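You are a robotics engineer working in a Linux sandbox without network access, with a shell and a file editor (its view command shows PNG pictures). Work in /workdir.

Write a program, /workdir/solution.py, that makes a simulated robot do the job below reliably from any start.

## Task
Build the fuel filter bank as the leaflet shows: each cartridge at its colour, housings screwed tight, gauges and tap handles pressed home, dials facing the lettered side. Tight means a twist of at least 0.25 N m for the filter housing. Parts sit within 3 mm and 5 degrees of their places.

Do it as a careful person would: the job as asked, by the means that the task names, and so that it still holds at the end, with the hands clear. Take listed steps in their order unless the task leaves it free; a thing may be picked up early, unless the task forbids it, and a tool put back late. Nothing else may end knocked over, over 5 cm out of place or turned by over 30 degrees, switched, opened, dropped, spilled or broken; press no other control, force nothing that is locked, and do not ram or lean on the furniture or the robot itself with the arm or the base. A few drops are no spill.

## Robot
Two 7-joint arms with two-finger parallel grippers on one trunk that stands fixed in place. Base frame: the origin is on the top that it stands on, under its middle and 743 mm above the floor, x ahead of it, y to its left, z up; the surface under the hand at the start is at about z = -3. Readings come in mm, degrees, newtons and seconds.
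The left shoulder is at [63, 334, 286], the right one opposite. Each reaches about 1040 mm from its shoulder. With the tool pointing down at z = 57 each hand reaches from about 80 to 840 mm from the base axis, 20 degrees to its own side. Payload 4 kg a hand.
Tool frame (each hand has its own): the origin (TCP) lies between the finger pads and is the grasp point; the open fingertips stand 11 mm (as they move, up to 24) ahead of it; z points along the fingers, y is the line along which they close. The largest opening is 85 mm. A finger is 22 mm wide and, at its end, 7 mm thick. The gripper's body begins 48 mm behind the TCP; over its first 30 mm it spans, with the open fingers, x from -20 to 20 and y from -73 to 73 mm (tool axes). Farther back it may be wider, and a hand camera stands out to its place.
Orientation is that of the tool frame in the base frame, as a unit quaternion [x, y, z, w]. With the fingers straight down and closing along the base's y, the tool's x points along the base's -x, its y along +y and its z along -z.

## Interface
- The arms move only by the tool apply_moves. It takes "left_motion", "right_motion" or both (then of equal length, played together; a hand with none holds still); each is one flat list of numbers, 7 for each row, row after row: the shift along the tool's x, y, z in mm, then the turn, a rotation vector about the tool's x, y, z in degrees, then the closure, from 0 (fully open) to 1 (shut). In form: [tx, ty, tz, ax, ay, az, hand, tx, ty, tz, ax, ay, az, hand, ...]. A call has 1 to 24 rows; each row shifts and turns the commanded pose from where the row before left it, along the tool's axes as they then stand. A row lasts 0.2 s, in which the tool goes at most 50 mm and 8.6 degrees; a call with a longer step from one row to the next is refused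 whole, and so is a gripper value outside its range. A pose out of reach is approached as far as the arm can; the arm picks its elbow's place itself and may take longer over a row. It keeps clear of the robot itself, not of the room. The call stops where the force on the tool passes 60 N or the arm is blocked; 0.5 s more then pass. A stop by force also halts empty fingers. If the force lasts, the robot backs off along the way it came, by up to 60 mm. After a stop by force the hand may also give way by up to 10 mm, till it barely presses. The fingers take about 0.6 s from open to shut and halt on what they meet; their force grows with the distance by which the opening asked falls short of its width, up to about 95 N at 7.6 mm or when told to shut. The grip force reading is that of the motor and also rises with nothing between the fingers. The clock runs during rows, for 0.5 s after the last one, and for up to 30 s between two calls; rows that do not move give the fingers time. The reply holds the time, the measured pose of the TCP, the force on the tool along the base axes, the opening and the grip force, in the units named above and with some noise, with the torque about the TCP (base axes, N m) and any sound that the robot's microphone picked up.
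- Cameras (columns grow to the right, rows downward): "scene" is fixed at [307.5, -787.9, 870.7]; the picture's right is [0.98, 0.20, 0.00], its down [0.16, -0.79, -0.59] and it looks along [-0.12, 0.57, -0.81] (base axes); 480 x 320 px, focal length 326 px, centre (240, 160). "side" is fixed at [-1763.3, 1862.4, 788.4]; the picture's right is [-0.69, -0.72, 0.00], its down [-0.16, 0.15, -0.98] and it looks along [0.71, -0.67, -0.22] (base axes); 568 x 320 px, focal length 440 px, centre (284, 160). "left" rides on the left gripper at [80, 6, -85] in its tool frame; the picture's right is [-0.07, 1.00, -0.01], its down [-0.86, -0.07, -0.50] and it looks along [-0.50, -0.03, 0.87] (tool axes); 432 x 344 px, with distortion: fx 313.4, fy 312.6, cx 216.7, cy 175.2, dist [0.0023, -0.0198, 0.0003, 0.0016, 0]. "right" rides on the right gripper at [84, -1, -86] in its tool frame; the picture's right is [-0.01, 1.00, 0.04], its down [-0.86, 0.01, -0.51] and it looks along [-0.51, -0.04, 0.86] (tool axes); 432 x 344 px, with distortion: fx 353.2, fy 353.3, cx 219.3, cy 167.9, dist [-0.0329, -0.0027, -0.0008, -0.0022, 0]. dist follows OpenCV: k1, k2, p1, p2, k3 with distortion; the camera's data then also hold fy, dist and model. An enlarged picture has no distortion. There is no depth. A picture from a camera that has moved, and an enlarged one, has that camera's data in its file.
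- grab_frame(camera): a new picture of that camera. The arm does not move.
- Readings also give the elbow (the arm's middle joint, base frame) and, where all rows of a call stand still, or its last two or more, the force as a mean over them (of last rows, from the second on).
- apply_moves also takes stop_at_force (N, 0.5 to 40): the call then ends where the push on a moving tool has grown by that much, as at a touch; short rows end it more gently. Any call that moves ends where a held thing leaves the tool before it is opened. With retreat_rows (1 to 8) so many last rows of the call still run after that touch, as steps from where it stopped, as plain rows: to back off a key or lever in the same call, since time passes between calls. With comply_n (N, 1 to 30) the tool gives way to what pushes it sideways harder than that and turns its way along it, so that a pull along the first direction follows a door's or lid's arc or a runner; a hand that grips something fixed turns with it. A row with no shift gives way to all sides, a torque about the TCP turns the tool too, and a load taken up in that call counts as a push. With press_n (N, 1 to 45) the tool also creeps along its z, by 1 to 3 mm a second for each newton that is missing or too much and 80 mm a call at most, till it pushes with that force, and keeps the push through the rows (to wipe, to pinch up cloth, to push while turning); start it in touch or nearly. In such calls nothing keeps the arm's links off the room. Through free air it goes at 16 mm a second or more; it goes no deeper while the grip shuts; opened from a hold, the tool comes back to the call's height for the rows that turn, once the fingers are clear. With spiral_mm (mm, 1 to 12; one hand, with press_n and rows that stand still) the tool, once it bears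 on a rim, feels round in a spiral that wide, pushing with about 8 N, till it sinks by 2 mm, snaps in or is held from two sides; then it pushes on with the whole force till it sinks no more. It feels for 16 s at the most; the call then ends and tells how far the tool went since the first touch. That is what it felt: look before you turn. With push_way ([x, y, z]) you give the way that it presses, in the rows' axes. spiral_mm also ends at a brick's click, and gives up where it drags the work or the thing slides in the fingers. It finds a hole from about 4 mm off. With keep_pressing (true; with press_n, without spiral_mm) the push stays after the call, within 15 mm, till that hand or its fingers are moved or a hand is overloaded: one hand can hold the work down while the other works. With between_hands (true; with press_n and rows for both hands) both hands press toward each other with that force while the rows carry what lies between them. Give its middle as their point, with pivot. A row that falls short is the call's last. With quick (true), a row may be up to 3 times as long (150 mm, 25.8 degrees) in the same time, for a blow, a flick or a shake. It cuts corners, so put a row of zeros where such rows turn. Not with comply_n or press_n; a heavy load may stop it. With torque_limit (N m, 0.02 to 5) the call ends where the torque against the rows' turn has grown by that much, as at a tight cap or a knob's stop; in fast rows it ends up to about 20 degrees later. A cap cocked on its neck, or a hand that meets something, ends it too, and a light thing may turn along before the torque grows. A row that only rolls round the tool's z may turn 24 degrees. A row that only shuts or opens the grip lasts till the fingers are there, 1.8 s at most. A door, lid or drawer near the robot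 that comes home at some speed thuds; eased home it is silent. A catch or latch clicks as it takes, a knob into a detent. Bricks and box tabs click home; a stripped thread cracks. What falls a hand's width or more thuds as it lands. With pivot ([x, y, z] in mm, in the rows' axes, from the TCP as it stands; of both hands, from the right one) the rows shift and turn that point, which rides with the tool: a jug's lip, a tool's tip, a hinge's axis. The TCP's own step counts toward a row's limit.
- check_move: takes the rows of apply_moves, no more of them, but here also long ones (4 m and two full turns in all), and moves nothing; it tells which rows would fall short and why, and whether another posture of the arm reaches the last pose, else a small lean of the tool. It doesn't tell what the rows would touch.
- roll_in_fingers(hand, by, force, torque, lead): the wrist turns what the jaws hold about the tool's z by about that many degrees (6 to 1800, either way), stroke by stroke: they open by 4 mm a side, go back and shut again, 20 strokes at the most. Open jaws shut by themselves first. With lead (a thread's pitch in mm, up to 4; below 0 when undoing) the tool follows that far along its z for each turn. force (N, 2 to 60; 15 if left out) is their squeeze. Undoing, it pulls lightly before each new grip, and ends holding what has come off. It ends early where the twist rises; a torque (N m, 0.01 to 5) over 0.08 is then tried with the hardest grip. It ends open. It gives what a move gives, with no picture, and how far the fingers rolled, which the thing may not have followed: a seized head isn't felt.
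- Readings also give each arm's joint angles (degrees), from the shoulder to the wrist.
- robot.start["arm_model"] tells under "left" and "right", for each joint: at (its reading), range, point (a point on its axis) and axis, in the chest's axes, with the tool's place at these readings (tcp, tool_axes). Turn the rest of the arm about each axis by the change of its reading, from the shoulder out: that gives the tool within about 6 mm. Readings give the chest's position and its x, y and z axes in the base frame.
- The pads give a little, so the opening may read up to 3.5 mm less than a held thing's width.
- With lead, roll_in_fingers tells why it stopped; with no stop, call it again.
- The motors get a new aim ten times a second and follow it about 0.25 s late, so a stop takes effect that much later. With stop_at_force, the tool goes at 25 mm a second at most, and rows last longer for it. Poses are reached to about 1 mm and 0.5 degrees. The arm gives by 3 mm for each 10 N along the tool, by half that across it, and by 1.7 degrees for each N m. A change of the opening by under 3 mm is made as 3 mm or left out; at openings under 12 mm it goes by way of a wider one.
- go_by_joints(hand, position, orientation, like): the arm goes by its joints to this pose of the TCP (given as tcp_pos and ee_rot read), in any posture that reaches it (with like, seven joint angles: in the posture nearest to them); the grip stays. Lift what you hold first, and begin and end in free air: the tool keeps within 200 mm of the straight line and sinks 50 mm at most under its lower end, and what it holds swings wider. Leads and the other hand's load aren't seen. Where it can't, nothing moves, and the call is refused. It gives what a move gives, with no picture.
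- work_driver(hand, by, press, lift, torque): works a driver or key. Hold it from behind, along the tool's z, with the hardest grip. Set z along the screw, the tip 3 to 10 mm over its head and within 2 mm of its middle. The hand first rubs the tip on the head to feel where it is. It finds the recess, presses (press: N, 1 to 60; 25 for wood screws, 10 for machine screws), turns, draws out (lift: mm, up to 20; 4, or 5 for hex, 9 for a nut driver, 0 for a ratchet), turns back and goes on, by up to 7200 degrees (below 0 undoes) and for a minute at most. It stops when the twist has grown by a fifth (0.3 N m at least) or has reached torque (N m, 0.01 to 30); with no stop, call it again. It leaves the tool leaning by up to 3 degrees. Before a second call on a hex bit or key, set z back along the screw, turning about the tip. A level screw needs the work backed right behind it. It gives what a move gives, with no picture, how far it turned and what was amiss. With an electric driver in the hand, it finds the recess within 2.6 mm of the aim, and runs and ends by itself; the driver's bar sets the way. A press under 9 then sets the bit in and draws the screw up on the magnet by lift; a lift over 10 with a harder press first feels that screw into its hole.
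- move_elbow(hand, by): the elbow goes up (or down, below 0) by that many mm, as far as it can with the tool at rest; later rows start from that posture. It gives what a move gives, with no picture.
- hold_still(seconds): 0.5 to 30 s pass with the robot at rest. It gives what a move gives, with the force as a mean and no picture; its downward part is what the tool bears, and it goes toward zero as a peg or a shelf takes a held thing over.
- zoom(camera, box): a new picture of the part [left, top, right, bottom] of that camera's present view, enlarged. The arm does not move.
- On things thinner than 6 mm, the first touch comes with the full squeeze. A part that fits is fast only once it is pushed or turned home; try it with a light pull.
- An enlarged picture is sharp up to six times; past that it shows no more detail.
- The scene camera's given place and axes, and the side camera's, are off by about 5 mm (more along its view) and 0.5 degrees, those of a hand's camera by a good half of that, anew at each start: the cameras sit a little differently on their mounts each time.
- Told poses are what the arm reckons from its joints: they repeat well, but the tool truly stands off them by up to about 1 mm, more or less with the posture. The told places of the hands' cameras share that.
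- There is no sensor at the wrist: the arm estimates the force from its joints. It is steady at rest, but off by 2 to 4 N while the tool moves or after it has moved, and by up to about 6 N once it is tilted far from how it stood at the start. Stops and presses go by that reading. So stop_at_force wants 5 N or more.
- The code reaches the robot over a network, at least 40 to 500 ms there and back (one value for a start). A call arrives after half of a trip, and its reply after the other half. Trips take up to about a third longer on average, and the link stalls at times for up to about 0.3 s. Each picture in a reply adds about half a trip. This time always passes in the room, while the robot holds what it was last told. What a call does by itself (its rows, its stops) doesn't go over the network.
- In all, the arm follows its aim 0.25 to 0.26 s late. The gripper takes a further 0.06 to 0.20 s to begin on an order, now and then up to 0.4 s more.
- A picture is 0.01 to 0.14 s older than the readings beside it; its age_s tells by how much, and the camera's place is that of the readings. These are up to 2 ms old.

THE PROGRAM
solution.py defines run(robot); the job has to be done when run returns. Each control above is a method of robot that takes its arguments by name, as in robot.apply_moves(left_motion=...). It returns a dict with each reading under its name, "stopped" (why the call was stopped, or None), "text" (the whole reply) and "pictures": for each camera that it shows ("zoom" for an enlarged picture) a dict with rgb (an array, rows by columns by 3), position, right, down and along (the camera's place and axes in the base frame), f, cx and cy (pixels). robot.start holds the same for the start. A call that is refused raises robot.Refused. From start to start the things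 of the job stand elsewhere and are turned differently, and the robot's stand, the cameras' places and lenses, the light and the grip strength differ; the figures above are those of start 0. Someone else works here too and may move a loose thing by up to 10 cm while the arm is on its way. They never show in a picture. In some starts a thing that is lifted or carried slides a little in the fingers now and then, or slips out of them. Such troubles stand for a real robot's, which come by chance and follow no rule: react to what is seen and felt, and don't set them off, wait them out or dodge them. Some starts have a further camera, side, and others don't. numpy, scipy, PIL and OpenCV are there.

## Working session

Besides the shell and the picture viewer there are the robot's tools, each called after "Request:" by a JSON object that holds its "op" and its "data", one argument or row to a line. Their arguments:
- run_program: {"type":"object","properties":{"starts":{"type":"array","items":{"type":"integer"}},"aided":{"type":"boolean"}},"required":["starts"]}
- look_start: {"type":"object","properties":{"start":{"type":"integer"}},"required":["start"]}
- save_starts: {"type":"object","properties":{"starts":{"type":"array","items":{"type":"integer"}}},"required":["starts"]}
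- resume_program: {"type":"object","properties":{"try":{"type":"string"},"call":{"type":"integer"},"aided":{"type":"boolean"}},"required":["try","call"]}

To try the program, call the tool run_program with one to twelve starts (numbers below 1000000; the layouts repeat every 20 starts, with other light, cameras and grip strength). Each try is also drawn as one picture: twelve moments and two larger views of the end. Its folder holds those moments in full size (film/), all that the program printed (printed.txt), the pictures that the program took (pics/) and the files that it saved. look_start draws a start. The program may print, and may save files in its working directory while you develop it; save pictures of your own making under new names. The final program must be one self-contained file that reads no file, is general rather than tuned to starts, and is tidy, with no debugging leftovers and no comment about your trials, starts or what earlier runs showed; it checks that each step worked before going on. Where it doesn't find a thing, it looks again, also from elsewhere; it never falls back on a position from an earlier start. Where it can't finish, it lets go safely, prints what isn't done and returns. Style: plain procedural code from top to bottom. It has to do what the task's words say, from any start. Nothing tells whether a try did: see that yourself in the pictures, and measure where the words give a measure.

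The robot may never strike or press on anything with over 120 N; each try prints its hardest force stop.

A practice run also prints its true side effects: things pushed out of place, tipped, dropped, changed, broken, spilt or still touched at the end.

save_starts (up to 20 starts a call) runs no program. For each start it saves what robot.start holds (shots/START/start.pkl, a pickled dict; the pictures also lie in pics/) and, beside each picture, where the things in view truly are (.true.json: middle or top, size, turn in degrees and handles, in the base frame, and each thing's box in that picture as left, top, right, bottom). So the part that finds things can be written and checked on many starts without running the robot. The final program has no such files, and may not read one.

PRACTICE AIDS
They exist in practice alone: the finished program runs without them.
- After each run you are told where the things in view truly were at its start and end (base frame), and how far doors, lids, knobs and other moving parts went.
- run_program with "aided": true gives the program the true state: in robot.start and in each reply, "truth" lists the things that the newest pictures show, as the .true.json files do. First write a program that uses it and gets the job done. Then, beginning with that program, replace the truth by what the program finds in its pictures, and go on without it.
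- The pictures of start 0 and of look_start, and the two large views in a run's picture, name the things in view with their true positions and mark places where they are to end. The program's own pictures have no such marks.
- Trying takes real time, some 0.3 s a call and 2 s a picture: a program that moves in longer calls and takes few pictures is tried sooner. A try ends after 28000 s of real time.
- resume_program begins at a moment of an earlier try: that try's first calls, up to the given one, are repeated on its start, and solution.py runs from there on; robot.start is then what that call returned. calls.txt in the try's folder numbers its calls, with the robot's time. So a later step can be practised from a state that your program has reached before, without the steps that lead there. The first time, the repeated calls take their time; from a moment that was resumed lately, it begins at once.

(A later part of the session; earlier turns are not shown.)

```bash
cd /workdir && cat src/p4_scan.py src/p4b_find.py
```

```text
# ---------------------------------------------------------------- searching pictures for shapes

# Ranges of log(red / green), log(blue / green) and log brightness, all measured against the bench's grey.
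PAINTS = {
    "red": ((0.5, 3), (-0.75, 0.3), (-9, 9)),
    "yellow": ((0.0, 0.42), (-3, -0.55), (-9, 9)),
    "blue": ((-2, -0.08), (0.22, 3), (-9, 9)),
    "green": ((-3, -0.33), (-2, 0.1), (-9, 9)),
    "moss": ((-0.5, -0.06), (-0.35, 0.06), (-9, 9)),
    "brass": ((0.08, 0.9), (-3, -0.4), (-9, 9)),
    "wood": ((0.1, 0.9), (-1.2, -0.12), (-9, 9)),
    "white": ((-0.1, 0.2), (-0.22, 0.15), (0.08, 9)),
    "paper": ((0.02, 0.35), (-0.3, 0.06), (-0.3, 9)),
    "steel": ((-0.1, 0.25), (-0.25, 0.15), (-9, 9)),
    "dark": ((-0.15, 0.4), (-0.45, 0.25), (-9, -0.08)),
    "black": ((-0.3, 0.4), (-0.4, 0.3), (-9, -0.8)),
}
DIRECTIONS = 8


def tint_of(view):
    red, green, blue = np.log(cv2.GaussianBlur(view["rgb"].astype(np.float32), (0, 0), 0.8) + 8).transpose(2, 0, 1)
    return np.dstack([red - green, blue - green, green])


def learn_grey(views):
    """Takes the commonest colour in each camera's views as the bench's grey."""
    for hand in {view["hand"] for view in views}:
        tints = np.vstack([tint_of(view)[:200:5, ::5, :2].reshape(-1, 2) for view in views if view["hand"] == hand])
        grey = np.median(tints, axis=0)
        W["grey"][hand] = np.median(tints[norm(tints - grey) < 0.12], axis=0)


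def prepare(view, screens=()):
    """Adds maps to a view: what the robot and the screens leave seen, where each paint is, and edges by their direction."""
    hidden = np.pad(np.zeros(view["size"][::-1] - 2, np.uint8), 1, constant_values=1)
    for solid in screens_in(view, STAND + list(screens)):
        local = skin([solid])
        uv = pixels(view, local[local[:, 2] > 10])
        if len(uv) > 2:
            cv2.fillConvexPoly(hidden, cv2.convexHull(uv.astype(np.int32)), 1)
    view["seen"] = cv2.dilate(hidden, np.ones((7, 7))) == 0
    tint = tint_of(view) - np.r_[W["grey"][view["hand"]], 0]
    grey = view["seen"] & (norm(tint[..., :2]) < 0.08)
    tint[..., 2] -= np.median(tint[grey, 2] if grey.mean() > 0.05 else tint[..., 2])
    view["paints"] = np.array([((tint > low) & (tint < high)).all(-1) for low, high in map(np.transpose, PAINTS.values())])
    dx, dy = view["slopes"]
    edges = []
    for angle in np.arange(DIRECTIONS, dtype=np.float32) * np.float32(np.pi / DIRECTIONS):
        across, along = norm(dx * np.cos(angle) + dy * np.sin(angle)), norm(dx * np.sin(angle) - dy * np.cos(angle))
        strength = np.maximum(across - along, 0) ** 2
        edges.append(strength / (strength + 16) * view["seen"])
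    view["edges"] = [np.array([cv2.dilate(layer, np.ones((size, size))) for layer in edges]) for size in (1, 3, 5)]
    return view


def tally(view, maps, layers, points):
    """The mean of the maps' layers at those points of each set that are seen, and the share that is seen."""
    u, v = np.moveaxis(np.clip(project(view, points) + 0.5, 0, view["size"] - 1).astype(int), -1, 0)
    seen = view["seen"][v, u]
    return (maps[layers, v, u] * seen).sum(-1) / np.maximum(seen.sum(-1), 1), seen.mean(-1)


def paint_match(view, probes, pose, spots=np.zeros((1, 3))):
    layers = [list(PAINTS).index(paint) for paint, _ in probes]
    return tally(view, view["paints"], layers, apply(pose, [point for _, point in probes]) + spots[:, None])


def edge_match(view, shape, pose, spots=np.zeros((1, 3)), slack=0, count=200):
    boundless = dict(view, centre=np.array([5000, 5000]), size=np.array([10000, 10000]))
    points, normals = outline(shape, inv(eye_of(view)) @ pose, boundless, [])
    if not len(points):
        return np.zeros(len(spots)), np.zeros(len(spots))
    chosen = np.linspace(0, len(points) - 1, min(count, len(points))).astype(int)
    layers = np.rint(heading(normals[chosen].T) * DIRECTIONS / 180).astype(int) % DIRECTIONS
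    return tally(view, view["edges"][slack], layers, apply(pose, points[chosen]) + spots[:, None])


def spots_under(view, uv, heights):
    """Where the rays through these pixels come down to these heights."""
    eye = eye_of(view)
    rays = np.column_stack([(uv - view["centre"]) / view["f"], np.ones(len(uv))]) @ eye[:3, :3].T
    return eye[:3, 3] + rays * ((heights - eye[2, 3]) / np.minimum(rays[:, 2], -0.05))[:, None]


def scan(view, shape, probes, rests, spots):
    """Tries the shape in each resting pose at each spot. Returns the best (score, pose) of each cell and rest."""
    found = []
    for rest in rests:
        paint, seen = paint_match(view, probes, rest, spots)
        good = (paint >= 0.6) & (seen >= 0.6)
        paint, near = paint[good], spots[good]
        cells = np.floor(near[:, :2] / 90) @ (1, 1000)
        for inside in (cells == number for number in np.unique(cells)):
            middle = near[inside].mean(0)
            edge, seen = edge_match(view, shape, shift(*middle) @ rest, near[inside] - middle, 1, 48)
            scores = edge * (1 + paint[inside]) / 2 * (seen >= 0.75)
            for _ in range(3):
                best = np.argmax(scores)
                if scores[best] > 0.3:
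                    found.append((scores[best], shift(*near[inside][best]) @ rest))
                    scores[norm(near[inside] - near[inside][best]) < 15] = 0
    return found


def pooled(matches):
    """The mean of (match, share seen) pairs from several views, by what each has seen."""
    return sum(match * seen for match, seen in matches) / (0.1 + sum(seen for _, seen in matches))


def likeness(views, shape, probes, pose):
    """How well edges and colours agree with the shape at this pose, from 0 to 1, over the views that show it."""
    pairs = [(edge_match(view, shape, pose), paint_match(view, probes, pose)) for view in views]
    return float(np.sum(pooled([(edge * paint, seen * probed) for (edge, seen), (paint, probed) in pairs])))


def grid(xs, ys, z):
    return np.array(list(itertools.product(xs, ys, [z])), float)


def floor_under(points):
    """The height of the bench, the tray or the bank under each point."""
    heights = np.full(np.shape(points)[:-1], W["bench"])
    for solid in W["floors"]:
        over = distance(solid, points * (1, 1, 0) + solid["pose"][:3, 3] * UP) < 0
        heights = np.where(over, np.maximum(heights, solid["pose"][2, 3] + solid["half"][2]), heights)
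    return heights


# ---------------------------------------------------------------- finding the bank, the tray and the leaflet

FINE = (8, 5, 3, 2, 2)


def find_fixture(views, shape, probes, rests, spots):
    """The pose of a large thing that agrees best with all the views together, or None."""
    best, best_pose = 0.4, None
    for rest in rests:
        ahead = spots
        for probe in (probes[::3], probes):
            ahead = ahead[pooled([paint_match(view, probe, rest, ahead) for view in views]) > 0.4]
        if len(ahead):
            middle = np.median(ahead, axis=0)
            scores = pooled([edge_match(view, shape, shift(*middle) @ rest, ahead - middle, 2, 60) for view in views])
            if scores.max() > best:
                best, best_pose = scores.max(), shift(*ahead[np.argmax(scores)]) @ rest
    return best_pose


def showing(views, shape, pose, share):
    return [view for view in views if edge_match(view, shape, pose)[1][0] > share]


def slide_to_fit(views, shape, pose):
    terms = [(shape, view, lambda values, eye=inv(eye_of(view)): eye @ pose @ shift(*values[:2]) @ turn(z=values[2]),
              screens_in(view, STAND)) for view in showing(views, shape, pose, 0.1)]
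    values, shares = fit(terms, (5, 5, 2), FINE)
    note("slide", terms, values, shares)
    return pose @ shift(*values[:2]) @ turn(z=values[2])


def find_bank(views):
    """The bank's pose, with its scale folded in, or None."""
    probes = [("brass", at[:3, 3] + (side, 0, 9)) for at in TAPS + SOCKETS for side in (-7, 7)]
    rests = [turn(z=spin) @ magnify(scale) @ shift(z=BANK_HEIGHT)
             for spin in range(-117, -62, 3) for scale in np.arange(0.9, 1.24, 0.04)]
    return find_fixture(views, BANK_PLATES, probes, rests, grid(range(140, 440, 5), range(-480, 481, 5), W["bench"]))


def calibrate(bank, views, pad_views):
    """Fits the bank's pose and scale and how each camera sits, to views of the bank and of the finger pads."""
    def errors(values):
        return {"left": six(values[7:13]), "right": six(values[13:19])}

    def bank_at(values):
        return bank @ six(values) @ magnify(1 + values[6])

    def pad_term(view):
        mount = np.mean(W["mounts"][view["hand"]], axis=0)
        return pad_edges(), view, lambda values: inv(errors(values)[view["hand"]]) @ mount, []

    spread = (5, 5, 8, 0.05, 0.05, 2, 0.04) + (2, 2, 3, 0.3, 0.3, 0.3) * 2
    views = showing(views, BANK_EDGES, bank, 0.25)
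    terms = [(BANK_EDGES, view, lambda values, v=view: inv(v["told"] @ errors(values)[v["hand"]]) @ bank_at(values),
              screens_in(view, STAND)) for view in views]
    values, _ = fit(terms, spread, (10, 8, 6, 4, 3))
    values, _ = fit(terms + [pad_term(view) for view in views], spread, (14, 10, 8, 6, 4, 3), values)
    terms += [pad_term(view) for view in pad_views]
    values, shares = fit(terms, spread, (16, 12) + FINE, values)
    note("calibrate", terms, values, shares)
    if np.median(shares) < 0.6:
        raise Setback("the bank is not clearly seen")
    W["lens_error"] = errors(values)
    W["scale"] = norm(bank_at(values)[:3, 0])
    W["bank"] = bank_at(values) @ magnify(1 / W["scale"])
    W["bench"] = W["bank"][2, 3] - BANK_HEIGHT * W["scale"]
    W["shapes"] = {kind: scaled(shape, W["scale"]) for kind, shape in SHAPES.items()}


def surroundings(right, left):
    """Walls for the arms to keep inside of: behind the bench and at its two ends."""
    return [block((930, 0, 500), (100, 1500, 900))] + [block((300, y, 500), (900, 100, 900))
                                                       for y in (right - 100, left + 100)]


def find_fixtures(views):
    """Finds the tray and the leaflet, and lists all that the arms have to keep clear of."""
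    scale, bench, middle = W["scale"], W["bench"], W["bank"][1, 3]
    tray = scaled(TRAY, scale)
    tray_pose = find_fixture(views, tray[:1], [("wood", (x, y, 0)) for x in (-90, 0, 90) for y in (-50, 60)],
                             [turn(z=spin) @ shift(z=TRAY_HEIGHT * scale) for spin in range(-135, -44, 3)],
                             grid(range(110, 560, 4), middle + np.arange(-640, 640, 4), bench))
    margin = [("paper", apply(LEAFLET[0]["pose"], (x, -137, 0))) for x in range(-180, 181, 72)]
    leaflet_pose = find_fixture(views, LEAFLET[:1], margin, [turn(z=spin) for spin in range(-112, -67, 2)],
                                grid(range(400, 640, 4), middle + np.arange(-240, 240, 4), bench))
    if tray_pose is None or leaflet_pose is None:
        raise Setback("the tray or the leaflet is not seen")
    bank = placed(scaled(BANK, scale), W["bank"])
    W["tray"] = placed(tray, slide_to_fit(views, tray[:6], tray_pose))
    W["leaflet"] = placed(LEAFLET, slide_to_fit(views, LEAFLET[:1], leaflet_pose))
    W["floors"] = [solid for solid in bank + W["tray"] if solid["half"][:2].min() > 30]
    W["fixtures"] = bank + W["tray"] + W["leaflet"] + surroundings(middle - 820, middle + 820)


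# ---------------------------------------------------------------- finding the parts

PART_LIST = {("ring", None): 3, ("tube", None): 3, ("cartridge", "yellow"): 1, ("cartridge", "red"): 1,
             ("cartridge", "blue"): 1, ("plug", None): 3, ("housing", None): 3, ("handle", "red"): 1,
             ("handle", "green"): 1, ("gauge", None): 2}

# The ways in which each kind can rest on a flat top: its turn about x and y, and the turn about the vertical
# after which it looks the same again. The rare ones come of a fall.
USUAL_RESTS = {"ring": [(0, 0, 1)], "tube": [(0, 0, 1)], "cartridge": [(0, 0, 1)], "plug": [(0, 0, 1)],
               "housing": [(0, 0, 1), (90, 0, 360)], "handle": [(0, 0, 180), (180, 0, 180), (90, 0, 360)],
               "gauge": [(90, 0, 360)]}
RARE_RESTS = {"ring": [], "tube": [(90, 0, 180)], "cartridge": [(90, 0, 180)],
              "plug": [(180, 0, 1), (45, 0, 360), (131.5, 0, 360)], "housing": [(180, 0, 1)], "handle": [(0, 46, 360)],
              "gauge": [(-90, 0, 360), (0, 69, 360), (0, 0, 180)]}


def height_of(kind):
    return corners_of(W["shapes"][kind])[:, 2].max()


def middle_of(part):
    return apply(part["pose"], (0, 0, height_of(part["kind"]) / 2))


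def resting_poses(kind, rare):
    """For each way of resting, the poses with the part's middle at the origin, and the height of that middle."""
    for x, y, period in USUAL_RESTS[kind] + RARE_RESTS[kind] * rare:
        pose = turn(x, y) @ shift(z=-height_of(kind) / 2)
        step = 15 if kind in ("plug", "handle") else 7.5
        yield ([turn(z=spin) @ pose for spin in np.arange(0, period, step)],
               -corners_of(placed(W["shapes"][kind], pose))[:, 2].min())


def probes_of(kind, colour, pose):
    """Points of a part, and the paint that is seen in their direction."""
    def circle(paint, z, radius):
        return [(paint, apply(turn(z=spin), (radius, 0, z))) for spin in range(0, 360, 90)]

    upright, face_up = abs(pose[2, 2]) > 0.9, pose[2, 1] < -0.7
    probes = {"ring": circle("dark", 2.5, 22.2),
              "tube": (circle("black", 65, 1.5) if upright else circle("steel", 20, 3)) + circle("steel", 55, 7),
              "cartridge": circle(colour, 12, 11.5) + circle(colour, 60, 11.5),
              "plug": circle("white", 13, 11) + circle("white", 18, 2),
              "housing": circle("moss", 8, 22 if upright else 8) + circle("moss", 85, 22 if upright else 8),
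              "handle": circle(colour, 6, 3) + [(colour, (x, 0, 19)) for x in (-17, -8, 8, 17)],
              "gauge": [("brass", (0, 0, z)) for z in (3, 7, 11, 15)] + circle("steel" if face_up else "dark", 42, 7)}
    return [(paint, np.array(point) * W["scale"]) for paint, point in probes[kind]]


def refine(part, views, spread, reaches):
    """The pose that fits the views best, starting from the part's, and how well it fits the last of them."""
    centre = middle_of(part)
    others = [s for s in obstacles(but=part) if -1 < distance(s, centre) < 250 and corners_of([s])[:, 2].max() > centre[2]]
    terms = [(W["shapes"][part["kind"]], view,
              lambda values, eye=inv(eye_of(view)): eye @ nudge(part["pose"], values, centre),
              screens_in(view, others)) for view in views]
    values, shares = fit(terms, spread, reaches)
    note("refine", terms, values, shares)
    return nudge(part["pose"], values, centre), shares[-1]


def busy_pixels(view, paint, size):
    """Pixels with this paint and with edges of most directions within size pixels of them."""
    window = np.ones((size // 2 | 1,) * 2)
    maps = [view["paints"][list(PAINTS).index(paint)] & view["seen"], *(view["edges"][0] > 0.6)]
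    near = [cv2.dilate(layer[::2, ::2].astype(np.uint8), window) for layer in maps]
    return 2 * np.argwhere((near[0] > 0) & (sum(near[1:]) > 4) & view["seen"][::2, ::2])[:, ::-1]


def overlap(part, solids):
    """How deep the part would stick in these solids."""
    axis = apply(part["pose"], np.linspace(0, height_of(part["kind"]), 9)[:, None] * UP)
    return -clearance(np.vstack([skin(shape_of(part)), axis]), solids, 0.0)


def candidates(kind, colour, views, rare=False, near=None, within=1e4):
    """Parts of this sort that the views may show, each with a score."""
    shape, found = W["shapes"][kind], []
    for view in views:
        size = int(1.2 * max(height_of(kind), 50) * view["f"] / eye_of(view)[2, 3])
        uv = busy_pixels(view, probes_of(kind, colour, np.eye(4))[0][0], size)
        for rests, height in resting_poses(kind, rare):
            floors = floor_under(spots_under(view, uv, W["bench"] + height + 5))
            if kind == "ring":
                floors += RAIL_HEIGHT * W["scale"] * np.isclose(floors - W["bench"], TRAY_HEIGHT * W["scale"])
            spots = spots_under(view, uv, floors + height)
            spots = spots if near is None else spots[norm(spots - near) < within]
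            found += scan(view, shape, probes_of(kind, colour, rests[0]), rests, spots)
    parts, tried = [], []
    for _, pose in sorted(found, key=lambda item: -item[0]):
        part = {"kind": kind, "colour": colour, "pose": pose, "done": False, "tried": []}
        rivals = [other for other in tried if norm(middle_of(other) - middle_of(part)) < 14]
        if len(rivals) > 3 or any(norm(turn_of(inv(other["pose"]) @ pose)) < 25 for other in rivals):
            continue
        tried.append(dict(part))
        if overlap(part, W["fixtures"]) > 7.5:
            continue
        seeing = [view for view in views if in_picture(view, project(view, middle_of(part)))]
        seeing = showing(seeing, shape, pose, 0.6)
        options = [(refine(part, seeing, spread, (4, 3, 2, 2))[0], handicap)
                   for spread, handicap in (((3, 3, 0.3, 0.3, 0.3, 6), 0), ((3, 3, 5, 6, 6, 6), 0.04))]
        scores = [likeness(seeing, shape, probes_of(kind, colour, p), p) - handicap for p, handicap in options]
        parts.append(dict(part, pose=options[np.argmax(scores)][0], score=max(scores)))
        if len(parts) >= 2 + 6 * rare + 5 * PART_LIST[kind, colour]:
            break
    return parts


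def choose(found):
    """Adds the best of the candidates to the known parts, as far as parts of their sort are missing."""
    for part in sorted(found, key=lambda p: -p["score"]):
        sort = part["kind"], part["colour"]
        missing = PART_LIST[sort] - sum((p["kind"], p["colour"]) == sort for p in W["parts"])
        apart = all(norm(middle_of(p) - middle_of(part)) > 12 for p in W["parts"])
        if missing and part["score"] > 0.35 and apart and overlap(part, obstacles()) < 5:
            W["parts"].append(part)
```

```bash
cd /workdir && cat src/p5_plan.py src/p6_hand.py
```

```text
# ---------------------------------------------------------------- choosing how to hold a part

# How each kind is held while it is fitted: the height of the grip on the part, the width there, and how far
# the fingertips reach below that height.
TOP_HOLDS = {"ring": (1.8, 7.0, 1.4), "tube": (54.5, 17.0, 11), "cartridge": (55.5, 32.7, 10),
             "plug": (20.3, 14.0, 4.2), "housing": (85.0, 47.5, 11), "handle": (17.0, 15.0, 8),
             "gauge": (44.0, 17.8, 9)}

# Holds that leave the top free for the other hand: height, width, turns about the part's axis (None for any),
# and angles between the hand and that axis.
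ACROSS, FROM_BELOW = (90, 105, 75, 120, 60, 135), (180, 165, 150)
SIDE_HOLDS = {
    "ring": [],
    "tube": [(20, 17.0, None, ACROSS)],
    "cartridge": [(20, 32.7, None, ACROSS)],
    "plug": [(10, 30.6, None, ACROSS), (5, 11.6, None, FROM_BELOW)],
    "housing": [(42, 47.0, None, ACROSS), (22, 47.0, None, ACROSS), (13, 47.5, None, FROM_BELOW)],
    "handle": [(17, 42.4, (90, 270), ACROSS + FROM_BELOW), (1, 15.0, (90, 270), (90,))],
    "gauge": [(41, 38.9, (90, 270), ACROSS), (10.5, 15.8, None, (90,))],
}

# The turns about its axis that make no difference to a fitted part.
SEAT_TURNS = {"handle": (0, 180), "gauge": (0,)}
ANY_TURN = tuple(range(0, 360, 15))

APPROACH, LIFT = 60.0, 100.0


def make_hold(point, width, spin, tilt, depth, slack):
    """A hold: the tool's pose in the part's frame, the width held, and the opening with which the hand comes."""
    width *= W["scale"]
    pose = turn(z=spin) @ shift(*point) @ turn(y=180 + tilt) @ shift(z=depth - tip_reach(width))
    return {"pose": pose, "width": width, "open": min(width + slack, FULL_OPENING), "tilt": tilt, "spin": spin}


def depth_for(drop, tilt):
    """How far leaning fingers go past a point when their rounded corners end so far below it."""
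    return (drop - 4.6 - 6.3 * abs(np.sin(np.radians(tilt)))) / np.cos(np.radians(tilt)) + 4.6


def top_holds(kind, slack):
    """A ring is pinched by its wall. Leaning fingers take a low part with their lower corners."""
    height, width, drop = TOP_HOLDS[kind]
    holds = []
    for tilt, spin, wall in itertools.product((0, 12, -12, 24, -24, 36, -36),
                                              (0, 180) if kind in SEAT_TURNS else ANY_TURN,
                                              (-21, 21) if kind == "ring" else (0,)):
        point = (-0.24 * tilt if drop < 5 else 0, wall * W["scale"], height * W["scale"])
        holds.append(dict(make_hold(point, width, spin, tilt, depth_for(drop * W["scale"], tilt), slack), top=True))
    return holds


def side_holds(kind, slack, pose):
    holds = []
    for rank, (height, width, spins, tilts) in enumerate(SIDE_HOLDS[kind]):
        lowest = corners_of(placed(W["shapes"][kind], pose))[:, 2].min()
        drop = min(apply(pose, (0, 0, height * W["scale"]))[2] - lowest - 2.2, 13)
        for spin, tilt, side in itertools.product(spins or ANY_TURN, tilts, (1, -1)):
            lean = slant(pose @ turn(z=spin) @ turn(y=180 + side * tilt))
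            if lean < 50:
                hold = make_hold((0, 0, height * W["scale"]), width, spin, side * tilt, depth_for(drop, lean), slack)
                holds.append(dict(hold, top=False, rank=rank))
    return holds


def hand_clearance(pose, hold, solids, limit=9.0):
    """The room round a hand that comes to this pose, shuts on the hold and rises."""
    wide, shut = hand_skin(round(hold["open"])), hand_skin(round(hold["width"]))
    for points in ([apply(pose, shut)] + [apply(pose @ shift(z=-back), wide) for back in (0, 20, 40, APPROACH)]
                   + [apply(shift(z=up) @ pose, shut) for up in (30, 65, LIFT)]):
        limit = clearance(points, solids, limit)
        if limit < 0:
            break
    return limit


def seat_plan(hand, part, hold):
    """The cheapest way for this hand to fit the part with this hold, or None."""
    kind, seat = part["kind"], part["seat"]
    solids = obstacles(but=part)
    points = hand_skin(round(min(hold["open"], hold["width"] + 12)))
    options = []
    for spin in SEAT_TURNS.get(kind, ANY_TURN):
        pose = shift(z=seat["let_go"]) @ seat["pose"] @ turn(z=spin) @ hold["pose"]
        outward = pose[:3, 3] - WRIST_TO_TCP * pose[:3, 2] - SHOULDERS[hand]
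        twist = abs((heading(pose[:3, 0]) - heading(outward) + 180) % 360 - 180)
        along_bank = abs(pose[:3, 0] @ W["bank"][:3, 0]) if kind not in SEAT_TURNS else 0
        options.append((0.1 * twist + 25 * along_bank + 0.2 * max(0, 300 - norm(outward)), spin, pose))
    for cost, spin, pose in sorted(options, key=lambda option: option[0]):
        if clearance(apply(shift(z=4) @ pose, points), solids, 2) < 1.5:
            continue
        angles = posture_for(hand, [shift(z=seat["mouth"] + 35) @ pose, pose])
        if angles is not None:
            return {"cost": cost + 2.5 * abs(hold["tilt"]), "goal": seat["pose"] @ turn(z=spin), "angles": angles}
    return None


def meeting_places(giver, part, hold, taken):
    """Poses of the part at which the hands could meet, each from its own side; low over free bench comes first."""
    ways = {giver: hold["pose"][:3, 2], OTHER[giver]: taken["pose"][:3, 2]}
    sideways = ways["right"] - ways["left"]
    downward = ways["right"] + ways["left"] - 0.01 * hold["pose"][:3, 0]
    centred = inv(frame(taken["pose"][:3, 3], sideways, downward))
    solids, places = obstacles(but=part), []
    for x, y in itertools.product((250, 330, 410), (0, -90, 90)):
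        crowding = 80 - clearance(np.array([[x, y, W["bench"] + 30]]), solids, 80)
        for z, spin, lean in itertools.product((130, 200, 280), (0, -25, 25), (0, 30)):
            pose = shift(x, y, z) @ turn(z=spin) @ turn(y=-lean) @ frame((0, 0, 0), (0, 1, 0), -UP) @ centred
            places.append((crowding + 0.4 * z + abs(spin) + lean + 0.1 * abs(y) + 0.1 * abs(x - 380), pose))
    return [pose for _, pose in sorted(places, key=lambda place: place[0])]


def handover_plan(giver, part, hold):
    """How the other hand can take the part by its top from this hold and fit it, or None."""
    taker, solids = OTHER[giver], obstacles(but=part)
    giving = placed(hand_shape(hold["width"]), hold["pose"])
    options = []
    for taken in top_holds(part["kind"], 16):
        if abs(taken["tilt"]) <= 12 and taken["spin"] % 30 == hold["spin"] % 30 or part["kind"] in SEAT_TURNS:
            points = apply(taken["pose"], hand_skin(round(taken["open"])))
            gap = clearance(points, giving, 15)
            facing = taken["pose"][:3, 0] @ hold["pose"][:3, 2]
            if gap > 3:
                options.append((2.5 * abs(taken["tilt"]) - 3 * gap + 10 * abs(facing), taken))
    for cost, taken in sorted(options, key=lambda option: option[0])[:10]:
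        fitting = seat_plan(taker, part, taken)
        if not fitting:
            continue
        for place in meeting_places(giver, part, hold, taken)[:60]:
            ways = {giver: [place @ hold["pose"] @ shift(z=-back) for back in (0, APPROACH)],
                    taker: [place @ taken["pose"] @ shift(z=-back) for back in (APPROACH, 0)]}
            points = np.vstack([apply(pose, hand_skin(60)) for poses in ways.values() for pose in poses])
            if clearance(points, solids, 30) < 30 or points[:, 2].min() < W["bench"] + 40:
                continue
            angles = {hand: posture_for(hand, poses) for hand, poses in ways.items()}
            if all(a is not None for a in angles.values()):
                return {"cost": 130 + cost + fitting["cost"], "hold": taken, "angles": angles}
    return None


def equal_poses(part):
    """The part's pose, and that with its ends swapped where they are alike; x lies level where any turn will do."""
    poses = [part["pose"]]
    if part["kind"] in ("ring", "tube", "cartridge"):
        poses.append(part["pose"] @ shift(z=corners_of(W["shapes"][part["kind"]])[:, 2].max()) @ turn(x=180))
    if part["kind"] not in SEAT_TURNS:
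        poses = [frame(p[:3, 3], p[:3, 2], np.cross(UP, p[:3, 2]) + (1e-4, 0, 0)) for p in poses]
    return poses


def pick_plan(part):
    """The cheapest hand and hold with which the part can be picked up and brought to its seat, or None."""
    kind, solids, options = part["kind"], obstacles(but=part), []
    foot = corners_of(shape_of(part))[:, 2].min()
    beside = [s for s in solids if corners_of([s])[:, 2].max() > foot + 1.5]
    floor = floor_under(part["pose"][:3, 3])
    for pose, slack in itertools.product(equal_poses(part), (6,) if kind == "ring" else (16, 7)):
        for hold in top_holds(kind, slack) + side_holds(kind, slack, pose):
            lean = slant(pose @ hold["pose"])
            cost = lean + (16 - slack) + (0 if hold["top"] else 20 * hold["rank"])
            if lean < 50:
                options.append((cost + (2.5 * abs(hold["tilt"]) if hold["top"] else 85), cost, pose, hold))
    best, onward = None, {}
    for least, cost, pose, hold in sorted(options, key=lambda option: option[0]):
        if best and least > best["cost"] - 10:
            break
        at = pose @ hold["pose"]
        gap = hand_clearance(at, hold, beside)
        squeeze = 5 * (9 - gap) + 15 * sum(norm(turn_of(inv(at) @ tried)) < 20 for tried in part["tried"])
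        if gap < 1 or best and least + squeeze > best["cost"] - 10:
            continue
        points = apply(at, hand_skin(round(hold["width"])))
        if points[:, 2].min() < floor or clearance(points, solids, 1) < 0:
            continue
        for hand in HANDS:
            angles = posture_for(hand, [at @ shift(z=-APPROACH), at, shift(z=LIFT) @ at])
            if angles is None:
                continue
            key = (hand, *inv(hold["pose"])[:3, 1 if kind in SEAT_TURNS else 2:].round(2).flat)
            if key not in onward:
                onward[key] = (seat_plan if hold["top"] else handover_plan)(hand, part, hold)
            if onward[key]:
                following = onward[key]["angles"] if hold["top"] else onward[key]["angles"][hand]
                total = cost + squeeze + onward[key]["cost"] + 0.08 * np.abs(angles - following).max()
                if not best or total < best["cost"]:
                    best = {"cost": total, "hand": hand, "hold": hold, "pose": pose, "angles": angles}
    return best


# ---------------------------------------------------------------- measuring

def measure_in_hand(hand, view, spread=(1.0, 0.3, 2.0, 0.7, 2.0, 0.7)):
    part = W["held"][hand]
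    pads = (0, 0, tip_reach(opening(hand)) - 10)
    term = (W["shapes"][part["kind"]], view,
            lambda values: tool_in_camera(hand) @ nudge(part["in_hand"], values, pads),
            placed(view["fingers"], tool_in_camera(hand)))
    values, shares = fit([term], spread, (16, 12) + FINE)
    note("in hand", [term], values, shares)
    part["in_hand"] = nudge(part["in_hand"], values, pads)
    return shares[0]


# ---------------------------------------------------------------- picking up and handing over

SQUEEZE = {"ring": 5, "tube": 3, "cartridge": 2.5, "plug": 4, "housing": 4, "handle": 8, "gauge": 8}


def grip(hand, part, hold):
    set_opening(hand, hold["width"] - SQUEEZE[part["kind"]])
    part["in_hand"] = inv(tool(hand)) @ part["pose"]
    part["in_hand"][1, 3] = inv(hold["pose"])[1, 3]
    W["held"][hand] = part


def pick_up(part, plan):
    hand, hold = plan["hand"], plan["hold"]
    part["pose"] = plan["pose"]
    set_opening(hand, FULL_OPENING)
    travel(hand, plan["angles"], [part["pose"] @ hold["pose"]])
    pause()
    views = [look(hand, corners_of(shape_of(part)))]
    level = 0.3 if hold["top"] else 3
    spin = 4 if part["kind"] in SEAT_TURNS or not hold["top"] else 0.01
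    part["pose"], share = refine(part, views, (3, 3, 0.7, level, level, spin), (20, 12) + FINE)
    set_opening(hand, hold["open"])
    glide_freely(hand, part["pose"] @ hold["pose"] @ shift(z=-25))
    settle(hand, part["pose"] @ hold["pose"])
    grip(hand, part, hold)
    glide_freely(hand, shift(z=LIFT) @ tool(hand), 20)


def hand_over(giver, part, hold):
    taker = OTHER[giver]
    plan = handover_plan(giver, part, hold)
    taken = plan["hold"]
    travel(giver, plan["angles"][giver])
    set_opening(taker, FULL_OPENING)
    travel(taker, plan["angles"][taker])
    pause()
    corners = corners_of(shape_of(part, tool(giver) @ part["in_hand"]))
    measure_in_hand(giver, look(giver, corners), (1.5, 0.5, 1.5, 2, 3, 2))
    part["pose"] = tool(giver) @ part["in_hand"]
    view = look(taker, corners)
    view["arms"] = placed(hand_shape(opening(giver)), tool(giver))
    part["pose"], share = refine(part, [view], (1, 1, 1, 1, 1, 1), (16, 12) + FINE)
    set_opening(taker, taken["open"])
    glide_freely(taker, part["pose"] @ taken["pose"] @ shift(z=-30))
    settle(taker, part["pose"] @ taken["pose"])
    grip(taker, part, taken)
    W["held"][giver] = None
    set_opening(giver, hold["width"] + 16)
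    glide_freely(giver, tool(giver) @ shift(z=-APPROACH))
    return taker, taken


def bring_over_seat(hand, part, hold):
    plan = seat_plan(hand, part, hold)
    mouth = part["seat"]["mouth"]
    travel(hand, plan["angles"], [plan["goal"] @ hold["pose"]])
    glide_freely(hand, shift(z=mouth + 12) @ plan["goal"] @ inv(part["in_hand"]))
    pause()
    corners = np.vstack([corners_of(shape_of(part, pose)) for pose in (tool(hand) @ part["in_hand"], plan["goal"])])
    view = look(hand, corners)
    measure_in_hand(hand, view)
    fitted = [s for p in W["parts"] if p["done"] for s in shape_of(p)]
    term = (placed(scaled(BANK_EDGES, W["scale"]), W["bank"]) + fitted, view,
            lambda values: tool_in_camera(hand) @ inv(tool(hand)) @ shift(*values),
            screens_in(view, shape_of(part, tool(hand) @ part["in_hand"])))
    values, shares = fit([term], (0.7, 0.7, 0.3), FINE)
    note("seat", [term], values, shares)
    return shift(*values) @ plan["goal"]


def seats():
    scale, bank = W["scale"], W["bank"]

    def seat(kind, at, height, mouth, colour=None):
        return {"kind": kind, "colour": colour, "mouth": (mouth - height) * scale,
                "let_go": mouth * scale - 5 if kind == "ring" else 0.0,
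                "pose": bank @ shift(*at[:2, 3] * scale, height * scale)}

    top = BOSS_HEIGHT + 65.5
    return [[seat("ring", at, 0, 33) for at in STATIONS],
            [seat("tube", at, BOSS_HEIGHT, 33) for at in STATIONS],
            [seat("cartridge", at, BOSS_HEIGHT, top, colour) for at, colour in zip(STATIONS, W["labels"])],
            [seat("plug", at, top - 11.2, top) for at in STATIONS],
            [seat("housing", at, 3.6, top + 14.1) for at in STATIONS],
            [seat("handle", at, TAP_HEIGHT, 22.8, colour) for at, colour in zip(TAPS, ("red", "green"))],
            [seat("gauge", at, SOCKET_HEIGHT - 13.1, SOCKET_HEIGHT) for at in SOCKETS]]
```

```bash
cd /workdir && for f in dev/e1.py dev/e5.py dev/env.py dev/log.py dev/mk.sh dev/lg.sh dev/t_find.py dev/tf.sh dev/seed0.py dev/fake.py dev/dbg.py dev/sub.py dev/mont.py; do echo "## $f"; cat $f; done; ls runs
```

```text
## dev/e1.py
def press(hand,f,n=8,**k):
    play(hand,[STILL]*n,press_n=f,**k); W['aim'][hand]=tool(hand)
def see(hand,part):
    pause(); refine(part,[look(hand,corners_of(shape_of(part)),15)],(.5,.5,3,1,1,2),FINE); truth({'ring':'seal','handle':'tap'}.get(part['kind'],part['kind']))
def run(robot):
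    seed0(robot); S=seats(); P=W['parts']
    for part,seat in [(P[i],S[i//3][i%3]) for i in (0,1,2,3,6,9,12)]+[(P[15],S[5][1]),(P[16],S[6][1])]:
        part['seat']=seat; t=time.process_time(); plan=pick_plan(part); hand,hold=plan['hand'],plan['hold']; k=part['kind']
        print('PART',k,hand,plan['cost'],{a:b for a,b in hold.items() if a!='pose'},time.process_time()-t)
        pick_up(part,plan)
        if not hold['top']: hand,hold=hand_over(hand,part,hold)
        goal=bring_over_seat(hand,part,hold)@inv(part['in_hand']); m=seat['mouth'] if k!='housing' else 14.1-3.6
        print('goal',goal[:3,3],'mouth',m)
        W['x']=(hand,hold,goal,m); checkpoint(k)
        left=lambda: print('left',tool(hand)[:3,3]-goal[:3,3])
        if k=='ring':
            settle(hand,shift(z=seat['let_go'])@goal); left(); set_opening(hand,13)
        else:
            if k=='housing': settle(hand,shift(z=seat['mouth']+3)@goal)
            settle(hand,shift(z=m+3)@goal)
            glide(hand,shift(z=m-6)@goal,1.2,stop_at_force=8) or glide(hand,shift(z=-1.5)@goal,3,stop_at_force=8); left()
            for f in ((25,45) if k in('handle','gauge','plug') else (8,) if k=='housing' else ()):
                press(hand,f if k=='plug' else min(f,32),5); left()
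            measure_in_hand(hand,look(hand,corners_of(shape_of(part,tool(hand)@part['in_hand'])),15))
            if k=='housing':
                truth(k); checkpoint('screw')
                call('roll_in_fingers',hand=hand,by=1440,force=20,torque=.35,lead=2); left(); W['aim'][hand]=tool(hand)
            set_opening(hand,hold['width']+12)
        W['held'][hand]=None; part['pose']=seat['pose']; part['done']=True
        glide_freely(hand,tool(hand)@shift(z=-50)); set_opening(hand,85.2); see(hand,part)
        if k in('plug','handle','gauge'):
            top=corners_of(shape_of(part))[:,2].max()
            at=frame([*seat['pose'][:2,3],top+tip_reach(0)],-UP,tool(hand)[:3,0]); set_opening(hand,0)
            settle(hand,shift(z=16)@at); glide(hand,shift(z=-6)@at,2,stop_at_force=8); print('top',tool(hand)[:3,3]-at[:3,3])
            press(hand,45); print('top',tool(hand)[:3,3]-at[:3,3]); glide_freely(hand,shift(z=40)@at); set_opening(hand,85.2); see(hand,part)
        checkpoint(k+'_done')
## dev/e5.py
def run(robot):
    pickle.dump({k:v for k,v in robot.start.items()},open('start.pkl','wb'))
    W.update(robot=robot,now=robot.start,bench=-3.,held={h:None for h in HANDS},closure={h:0. for h in HANDS},lens_error={h:np.eye(4) for h in HANDS},shapes=SHAPES,scale=1.,parts=[])
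    W['aim']={h:tool(h) for h in HANDS}
    W['mounts']={h:[inv(make_view(h,robot.start['pictures'][h])['told'])@tool(h)] for h in HANDS}
    def walls(lo,hi): W['fixtures']=[block((500,0,60),(400,1000,70)),block((750,0,130),(250,1000,140)),block((300,lo-100,500),(900,100,900)),block((300,hi+100,500),(900,100,900)),block((930,0,500),(100,1500,900))]
    walls(min(-520,tool('right')[1,3]-130),max(520,tool('left')[1,3]+130))
    T=list(robot.start['truth']); tags={}
    def shot(tag,x,y,away=440,hands=None,z=0,**k):
        for h in hands or (HANDS if y>=0 else HANDS[::-1]):
            try: ok=aim_camera(h,np.array([x,y,z*1.]),away,**k)
            except (Setback,robot.Refused) as e: print('FAIL',e); ok=False
            if ok: break
        print('SPOT',tag,x,y,h,ok)
        if not ok: return
        first=h not in [t[1] for t in tags.values()]
        tags[look(h,None if tag!='label' else np.array([[x,y-150,15],[x,y+150,15]]))['n']]=(tag,h); T.extend(W['now'].get('truth',[]))
        if first:
            for k in(0,2): tags[look(h,apply(tool(h),corners_of(pad_edges()[k:k+1])),5)['n']]=('pad',h)
    for x,y in [(490,-260),(330,-260),(170,-260),(490,260),(330,260),(170,260),(170,0),(330,0),(490,0)]: shot('s',x,y)
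    m=lambda w: np.mean([t['centre'][1] for t in T if w in t['name']])
    by=m('leaflet'); print('by',by,set(t['name'] for t in T))
    if np.isnan(by): by=(m('ring')+m('cartridge'))/2+60
    walls(by-820,by+820)
    for side in(-1,1):
        far=by+side*520; n=int(np.ceil((side*far-290)/260))
        for y in np.linspace(side*260,far,n+1)[1:]:
            for x in (490,330,170): shot('s',x,y)
    for h in HANDS:
        for sp in((60,90,120),(240,270,300)): shot('cal',280,by,380,[h],spins=sp)
    shot('label',225,by,380,z=15,leans=(30,22),bearings=(180,160,200,140,220))
    pickle.dump(T,open('truth.pkl','wb')); pickle.dump(tags,open('tags.pkl','wb'))
## dev/env.py
import glob
for f in sorted(glob.glob('/workdir/src/p*.py'))+['/workdir/dev/dbg.py']: exec(compile(open(f).read(),f,'exec'))
def note(*a): pass
def loadview(f):
    v=L(f); tone = cv2.GaussianBlur(20 * np.sqrt(v['rgb'].astype(np.float32) + 10), (0, 0), 0.9)
    v['slopes']=[cv2.Sobel(tone, cv2.CV_32F, *d) / 8 for d in ((1, 0), (0, 1))]; v['size']=np.array(v['rgb'].shape[1::-1]); return v
class Rb: pass
def loadrun(r):
    d=glob.glob(f'/workdir/runs/{r}')[0]; robot=Rb(); robot.start=L(d+'/start.pkl'); W.clear()
    W.update(robot=robot,now=robot.start,bench=-3.,held={h:None for h in HANDS},closure={h:0. for h in HANDS},lens_error={h:np.eye(4) for h in HANDS},shapes=SHAPES,scale=1.,parts=[],fixtures=[])
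    V=[loadview(f) for f in sorted(glob.glob(d+'/views/*.pkl'))]
    W['mounts']={h:[inv(v['told'])@v['tool'] for v in V if v['hand']==h] for h in HANDS}
    return V
## dev/log.py
# ---- dev logging
if not globals().get('FAKE'):
    _logf=open('log.txt','w'); _print=print
    def print(*a,**k): _print(*a,file=_logf,flush=True)
_call=call; W['n']=0
def call(control,**a):
    t=time.time()
    try: r=_call(control,**a)
    except Exception as e:
        print('   REFUSED',control,e); raise
    W['n']+=1
    if control not in('zoom','grab_frame','check_move'):
        h=a.get('hand') or ('left' if 'left_motion' in a else 'right' if 'right_motion' in a else W.get('lasth','left')); W['lasth']=h
        ex=' | '.join(l for l in r['text'].split('\n') if not l.startswith(('t:','left_','right_','chest','left joints','right joints')))
        o={k:v for k,v in a.items() if k not in('left_motion','right_motion','hand','position','orientation','like')}
        print(f"   #{W['n']} t{r['t']} {control[:5]} {h[0]} {o or ''} p{r[h+'_tcp_pos']} F{r[h+'_ft_force']} M{r[h+'_ft_torque']} w{r[h+'_gripper_width']} g{r[h+'_grasp_force']}",('STOP '+r['stopped']) if r['stopped'] else '',ex,flush=True)
    return r
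_look=look
def look(hand,*a,**k):
    v=_look(hand,*a,**k); v['n']=W['n']
    os.makedirs('views',exist_ok=True)
    pickle.dump({**{k:x for k,x in v.items() if k!='slopes'},'tool':tool(hand),'opening':opening(hand)},open(f"views/{W['n']:04d}.pkl",'wb'))
    return v
def note(what,terms,values,shares):
    print('  FIT',what,np.round(values,2),np.round(shares,2))
    os.makedirs('fits',exist_ok=True); W['nf']=W.get('nf',0)+1
    s,v,wh,sc=terms[-1]
    Image.fromarray(draw(v,[(s,wh(values),sc)],1,f"{W['n']} {what} {shares[-1]:.2f}")).save(f"fits/{W['n']:04d}_{W['nf']%1000:03d}_{what.replace(' ','')}.png")
def checkpoint(name):
    pickle.dump({k:v for k,v in W.items() if k not in('robot','now')},open(f'ck_{name}.pkl','wb')); print('CHECKPOINT',name,'call',W['n'])
def truth(kind=''):
    r=call('grab_frame',camera='scene')
    for t in r.get('truth',[]):
        if kind in t['name']: print('  TRUE',t['name'],t['centre'],apply(inv(W['bank']),t['centre']),t['yaw'],t['tilt'],t['foot_top_z'])
## dev/mk.sh
#!/bin/bash
# mk.sh exp.py [fake]: builds solution.py from src + dev add-ons + experiment
cd /workdir
if [ "$2" = fake ]; then mkdir -p /tmp/f; (echo FAKE=1; cat src/p*.py dev/dbg.py dev/log.py dev/fake.py dev/seed0.py $1; echo 'run(Fake(0))') > /tmp/f/t.py; cd /tmp/f; python3 t.py
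else cat src/p*.py dev/dbg.py dev/log.py dev/seed0.py $1 > solution.py; fi
## dev/lg.sh
#!/bin/bash
# lg.sh run : compact log
sed -e 's/STOP stopped in row \([0-9]*\).*force on the tool changed.*/STOPF \1/' -e 's/ M\[[^]]*\]//' /workdir/runs/$1*/log.txt
## dev/t_find.py
exec(open('dev/env.py').read())
ims=[]
for r in sys.argv[1:]:
    A=loadrun(r); V=[v for v in A if v['f']<400]; W['grey']={}; t=time.time(); learn_grey(V); [prepare(v) for v in V]
    ck=f'/tmp/fx_{r}.pkl'
    if os.path.exists(ck): W.update(L(ck))
    else:
        calibrate(find_bank(V[:9]),V,[v for v in A if v['f']>400 and abs(v['centre'][0]-216)>150]); find_fixtures(V)
        pickle.dump({k:v for k,v in W.items() if k not in('robot','now')},open(ck,'wb'))
    t1=time.time(); [prepare(v,W['leaflet']) for v in V]
    F=[p for k,c in PART_LIST for p in candidates(k,c,V)]; choose(F)
    print(r,f'{t1-t:.0f}s {time.time()-t1:.0f}s leaf',W['leaflet'][0]['pose'][:2,3],len(W['parts']))
    T={(t['name'],round(t['centre'][0]/8),round(t['centre'][1]/8)):t for t in L(f'runs/{r}/truth.pkl')}.values()
    tilt=lambda p: int(np.degrees(np.arccos(np.clip(p['pose'][2,2],-1,1))))
    def err(p): return min([norm(middle_of(p)-t['centre']) for t in T if p['kind'] in t['name']]+[99])
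    print('  ',' '.join(f"{p['kind'][:3]}{p['score']:.2f}/{tilt(p)}/{err(p):.0f}".replace('0.','.') for p in sorted(W['parts'],key=lambda p:p['kind'])))
    rest=[p for p in F if all(p is not q for q in W['parts']) and overlap(p,W['fixtures'])<5]
    print('   rest',' '.join(f"{p['kind'][:3]}{p['score']:.2f}/{tilt(p)}/{err(p):.0f}".replace('0.','.') for p in sorted(rest,key=lambda p:-p['score'])[:12]))
    for p in sorted(W['parts'],key=lambda p:p['kind']):
        v=min(showing(V,W['shapes'][p['kind']],p['pose'],.6),key=lambda v:norm(project(v,middle_of(p))-(216,120)))
        ims.append(cv2.getRectSubPix(draw(v,[(W['shapes'][p['kind']],inv(eye_of(v))@p['pose'],[])]),(84,84),tuple(project(v,middle_of(p)))))
    ims+=[ims[-1]*0]*(19-len(W['parts']))
sheet(ims,19,f'v/f_{sys.argv[1][-2:]}.png')
## dev/tf.sh
cd /workdir; export OMP_NUM_THREADS=1
python3 dev/t_find.py 012_start22 013_start39 013_start31 > /tmp/o1 2>&1 & python3 dev/t_find.py 012_start26 013_start20 013_start21 > /tmp/o2 2>&1; wait; cat /tmp/o1 /tmp/o2
python3 -c "
import numpy as np; from PIL import Image
Image.fromarray(np.vstack([np.array(Image.open(f'v/f_{n}.png')) for n in (22,26)])).save('v/a.png')"
## dev/seed0.py
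def seed0(robot):
    st=L('/workdir/shots/0/start.pkl')
    W.update(robot=robot,now=robot.start,bench=-2.6,held={h:None for h in HANDS},closure={h:0. for h in HANDS},lens_error=L('/workdir/dev/lens0.pkl'),shapes=SHAPES,scale=1.,labels=['yellow','red','blue'])
    robot.start={**st,**robot.start,'pictures':st['pictures']}
    W['aim']={h:tool(h) for h in HANDS}
    R='/workdir/runs/006_start0/'
    W['mounts']={h:[inv(make_view(h,p)['told'])@toolpose(p['r'],h) for p in [L(R+f'{h}{k}_f.pkl') for k in range(5)]] for h in HANDS}
    W['bank']=shift(270.5,-37.5,31)@turn(z=-85)@shift(4.09,.91,.2)@turn(z=.15)
    W['fixtures']=placed(BANK,W['bank'])+placed(TRAY,shift(289,-401,6.7)@turn(z=-89.5))+placed(LEAFLET,shift(530,-50,-2.6)@turn(z=-84))
    P=[]
    def add(k,pose,c=None): P.append(dict(kind=k,colour=c,pose=pose,done=False,tried=[]))
    Z=-2.6
    for x,y in[(206,-330),(207,-399),(202,-475)]: add('ring',shift(x,y,14.5))
    for x,y in[(360,-326),(395,-404),(371,-479)]: add('tube',shift(x,y,6.7))
    for x,y,c in[(388,305,'yellow'),(301,187,'red'),(429,239,'blue')]: add('cartridge',shift(x,y,Z),c)
    for x,y in[(220,-141),(475,-514),(360,-161)]: add('plug',shift(x,y,Z))
    for x,y,a in[(410,153,-70),(556,261,138)]:
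        d=turn(z=a)[:3,0]; add('housing',frame(np.array([x,y,21])+49.3*d,-d,UP))
    add('housing',shift(308,428,Z))
    add('handle',frame([360.4,249.4,4.8],[-8,10.8,0],[12.1,9.2,0]),'green')
    add('gauge',frame([304.6,-297.2,16.2],[.035,-1,0],[-1,0,0]))
    W['parts']=P
## dev/fake.py
class Fake:
    class Refused(Exception): pass
    def __init__(s,n):
        s.start=L(f'/workdir/shots/{n}/start.pkl'); s.r={k:v for k,v in s.start.items() if k!='pictures'}; s.r['text']=''
    def put(s,h,q):
        T=forward(h,q)[0]; s.r[h+'_joint angles']=list(q); s.r[h+'_tcp_pos']=[round(float(x),1) for x in T[:3,3]]; s.r[h+'_ee_rot']=list(Rotation.from_matrix(T[:3,:3]).as_quat())
    def go_by_joints(s,hand,position,orientation,like):
        s.r['t']+=round(1+abs(np.array(like)-s.r[hand+'_joint angles']).max()/20); s.put(hand,np.array(like)); return dict(s.r)
    def hold_still(s,seconds): return dict(s.r)
    def apply_moves(s,left_motion=None,right_motion=None,**k):
        for h,m in(('left',left_motion),('right',right_motion)):
            if m is None: continue
            q=np.array(s.r[h+'_joint angles']); T=forward(h,q)[0]
            for row in np.reshape(m,(-1,7)):
                T=T@six(row); q2=reach_from(h,q,T); q=q if q2 is None else q2; s.r[h+'_gripper_width']=85.2*(1-row[6])
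            s.put(h,q)
        return dict(s.r)
    def grab_frame(s,camera): return {'pictures':s.start['pictures']}
    def zoom(s,camera,box): return {'pictures':{'zoom':s.start['pictures'][camera]}}
    def roll_in_fingers(s,**k): return dict(s.r)
def fit(terms,spread,reaches,guess=None): return np.zeros(len(spread)),[1.]*len(terms)
## dev/dbg.py
import pickle, json, sys, os, time
from PIL import Image
np.set_printoptions(precision=2,suppress=True,linewidth=200)
def L(f): return pickle.load(open(f,'rb'))
def draw(view,items,sc=1,label=''):
    im=cv2.resize(view['rgb'],None,fx=sc,fy=sc,interpolation=cv2.INTER_CUBIC)
    for k,(shape,pose,screens) in enumerate(items):
        p,n=outline(shape,pose,view,screens)
        for u in pixels(view,apply(pose,p)):
            x,y=np.round((u+.5)*sc-.5).astype(int); im[y,x]=[(0,255,0),(255,0,255),(0,255,255)][k%3]
    if label: cv2.putText(im,label,(2,12),0,.42,(255,255,0))
    return im
def sheet(ims,cols,name):
    h=max(i.shape[0] for i in ims); w=max(i.shape[1] for i in ims)
    A=np.zeros((h*((len(ims)+cols-1)//cols),w*cols,3),np.uint8)
    for k,i in enumerate(ims): A[k//cols*h:k//cols*h+i.shape[0],k%cols*w:k%cols*w+i.shape[1]]=i
    Image.fromarray(A).save(name)
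def shapefit(terms,spread,reaches,guess=None):
    """terms: (shape_fn(values), view, where(values), screens); shape may vary with the values"""
    from scipy.spatial import cKDTree
    spread=np.asarray(spread,float); values=np.zeros(len(spread)) if guess is None else np.array(guess,float)
    for reach in reaches:
        SL,M,Wt,sh=[],[],[],[]; cache={}
        for fn,view,where,screens in terms:
            if fn not in cache: cache[fn]=[corners_of(fn(values+st)) for st in np.vstack([0*spread,np.diag(spread)*1e-3])]
            CS=cache[fn]
            pose=where(values); shape=fn(values); pts,nr=outline(shape,pose,view,screens)
            if len(pts)<8: sh.append(0); continue
            # express each point by two corners of a hull side
            A=[];B=[];o=0
            for s in shape:
                uv=pixels(view,apply(pose@s['pose'],s['corners'])); f=cv2.convexHull(uv.astype('f'),returnPoints=False)[:,0]
                A+=list(f+o);B+=list(np.roll(f,-1)+o);o+=len(uv)
            A=np.array(A);B=np.array(B);C=CS[0];d=C[B]-C[A]
            t=np.clip(((pts[:,None]-C[A])*d).sum(-1)/((d*d).sum(-1)+1e-9),0,1)
            k=norm(C[A]+t[...,None]*d-pts[:,None]).argmin(1); t=t[np.arange(len(k)),k][:,None]; a,b=A[k],B[k]
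            uv=pixels(view,apply(pose,pts)); miss,w=nearest_edges(view,uv,nr,reach)
            f=lambda C,v: pixels(view,apply(where(v),C[a]*(1-t)+C[b]*t))
            u0=f(C,values)
            SL.append(np.array([((f(C2,values+st)-u0)*nr).sum(-1) for C2,st in zip(CS[1:],np.diag(spread)*1e-3)]).T*1e3); M.append(miss); Wt.append(w)
            sh.append((round(float(np.mean((w>.25)&(abs(miss)<1.5))),2),round(float(np.median(abs(miss[w>.25]))),2)))
        sl,miss,w=np.vstack(SL),np.concatenate(M),np.concatenate(Wt); ch=0*spread
        for _ in range(6):
            tr=.2*w/(1+((miss-sl@ch)/(.25*reach))**2); ch=np.linalg.solve((sl.T*tr)@sl+np.eye(len(spread)),(sl.T*tr)@miss-values/spread)
        values=values+ch*spread
    return values,sh
def six(v): return shift(*v[:3])@turn(*v[3:6])
def toolpose(r,h):
    T=shift(*r[h+'_tcp_pos']); T[:3,:3]=Rotation.from_quat(r[h+'_ee_rot']).as_matrix(); return T
## dev/sub.py
def sub(f,*pairs):
    s=open(f).read()
    for a,b in zip(pairs[::2],pairs[1::2]):
        assert s.count(a)==1,(s.count(a),a)
        s=s.replace(a,b)
    open(f,'w').write(s)
## dev/mont.py
import sys
from PIL import Image, ImageDraw
# mont.py out cols scale rot files...
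out,cols,sc,rot=sys.argv[1],int(sys.argv[2]),float(sys.argv[3]),int(sys.argv[4])
fs=sys.argv[5:]
ims=[Image.open(f).convert('RGB').rotate(rot,expand=True) for f in fs]
ims=[i.resize((int(i.width*sc),int(i.height*sc)),Image.LANCZOS) for i in ims]
w=max(i.width for i in ims);h=max(i.height for i in ims)
W=Image.new('RGB',(w*cols,h*((len(ims)+cols-1)//cols)))
for k,i in enumerate(ims):
    ImageDraw.Draw(i).text((2,2),fs[k].split('/')[-1][:-4],fill=(255,255,0))
    W.paste(i,((k%cols)*w,(k//cols)*h))
W.save(out)
002_start0
003_start0
004_start0
005_start0
006_start0
007_start0
007_start19
008_start0
009_start0
010_start0
011_start0
012_start22
012_start26
013_start20
013_start21
013_start31
013_start39
```

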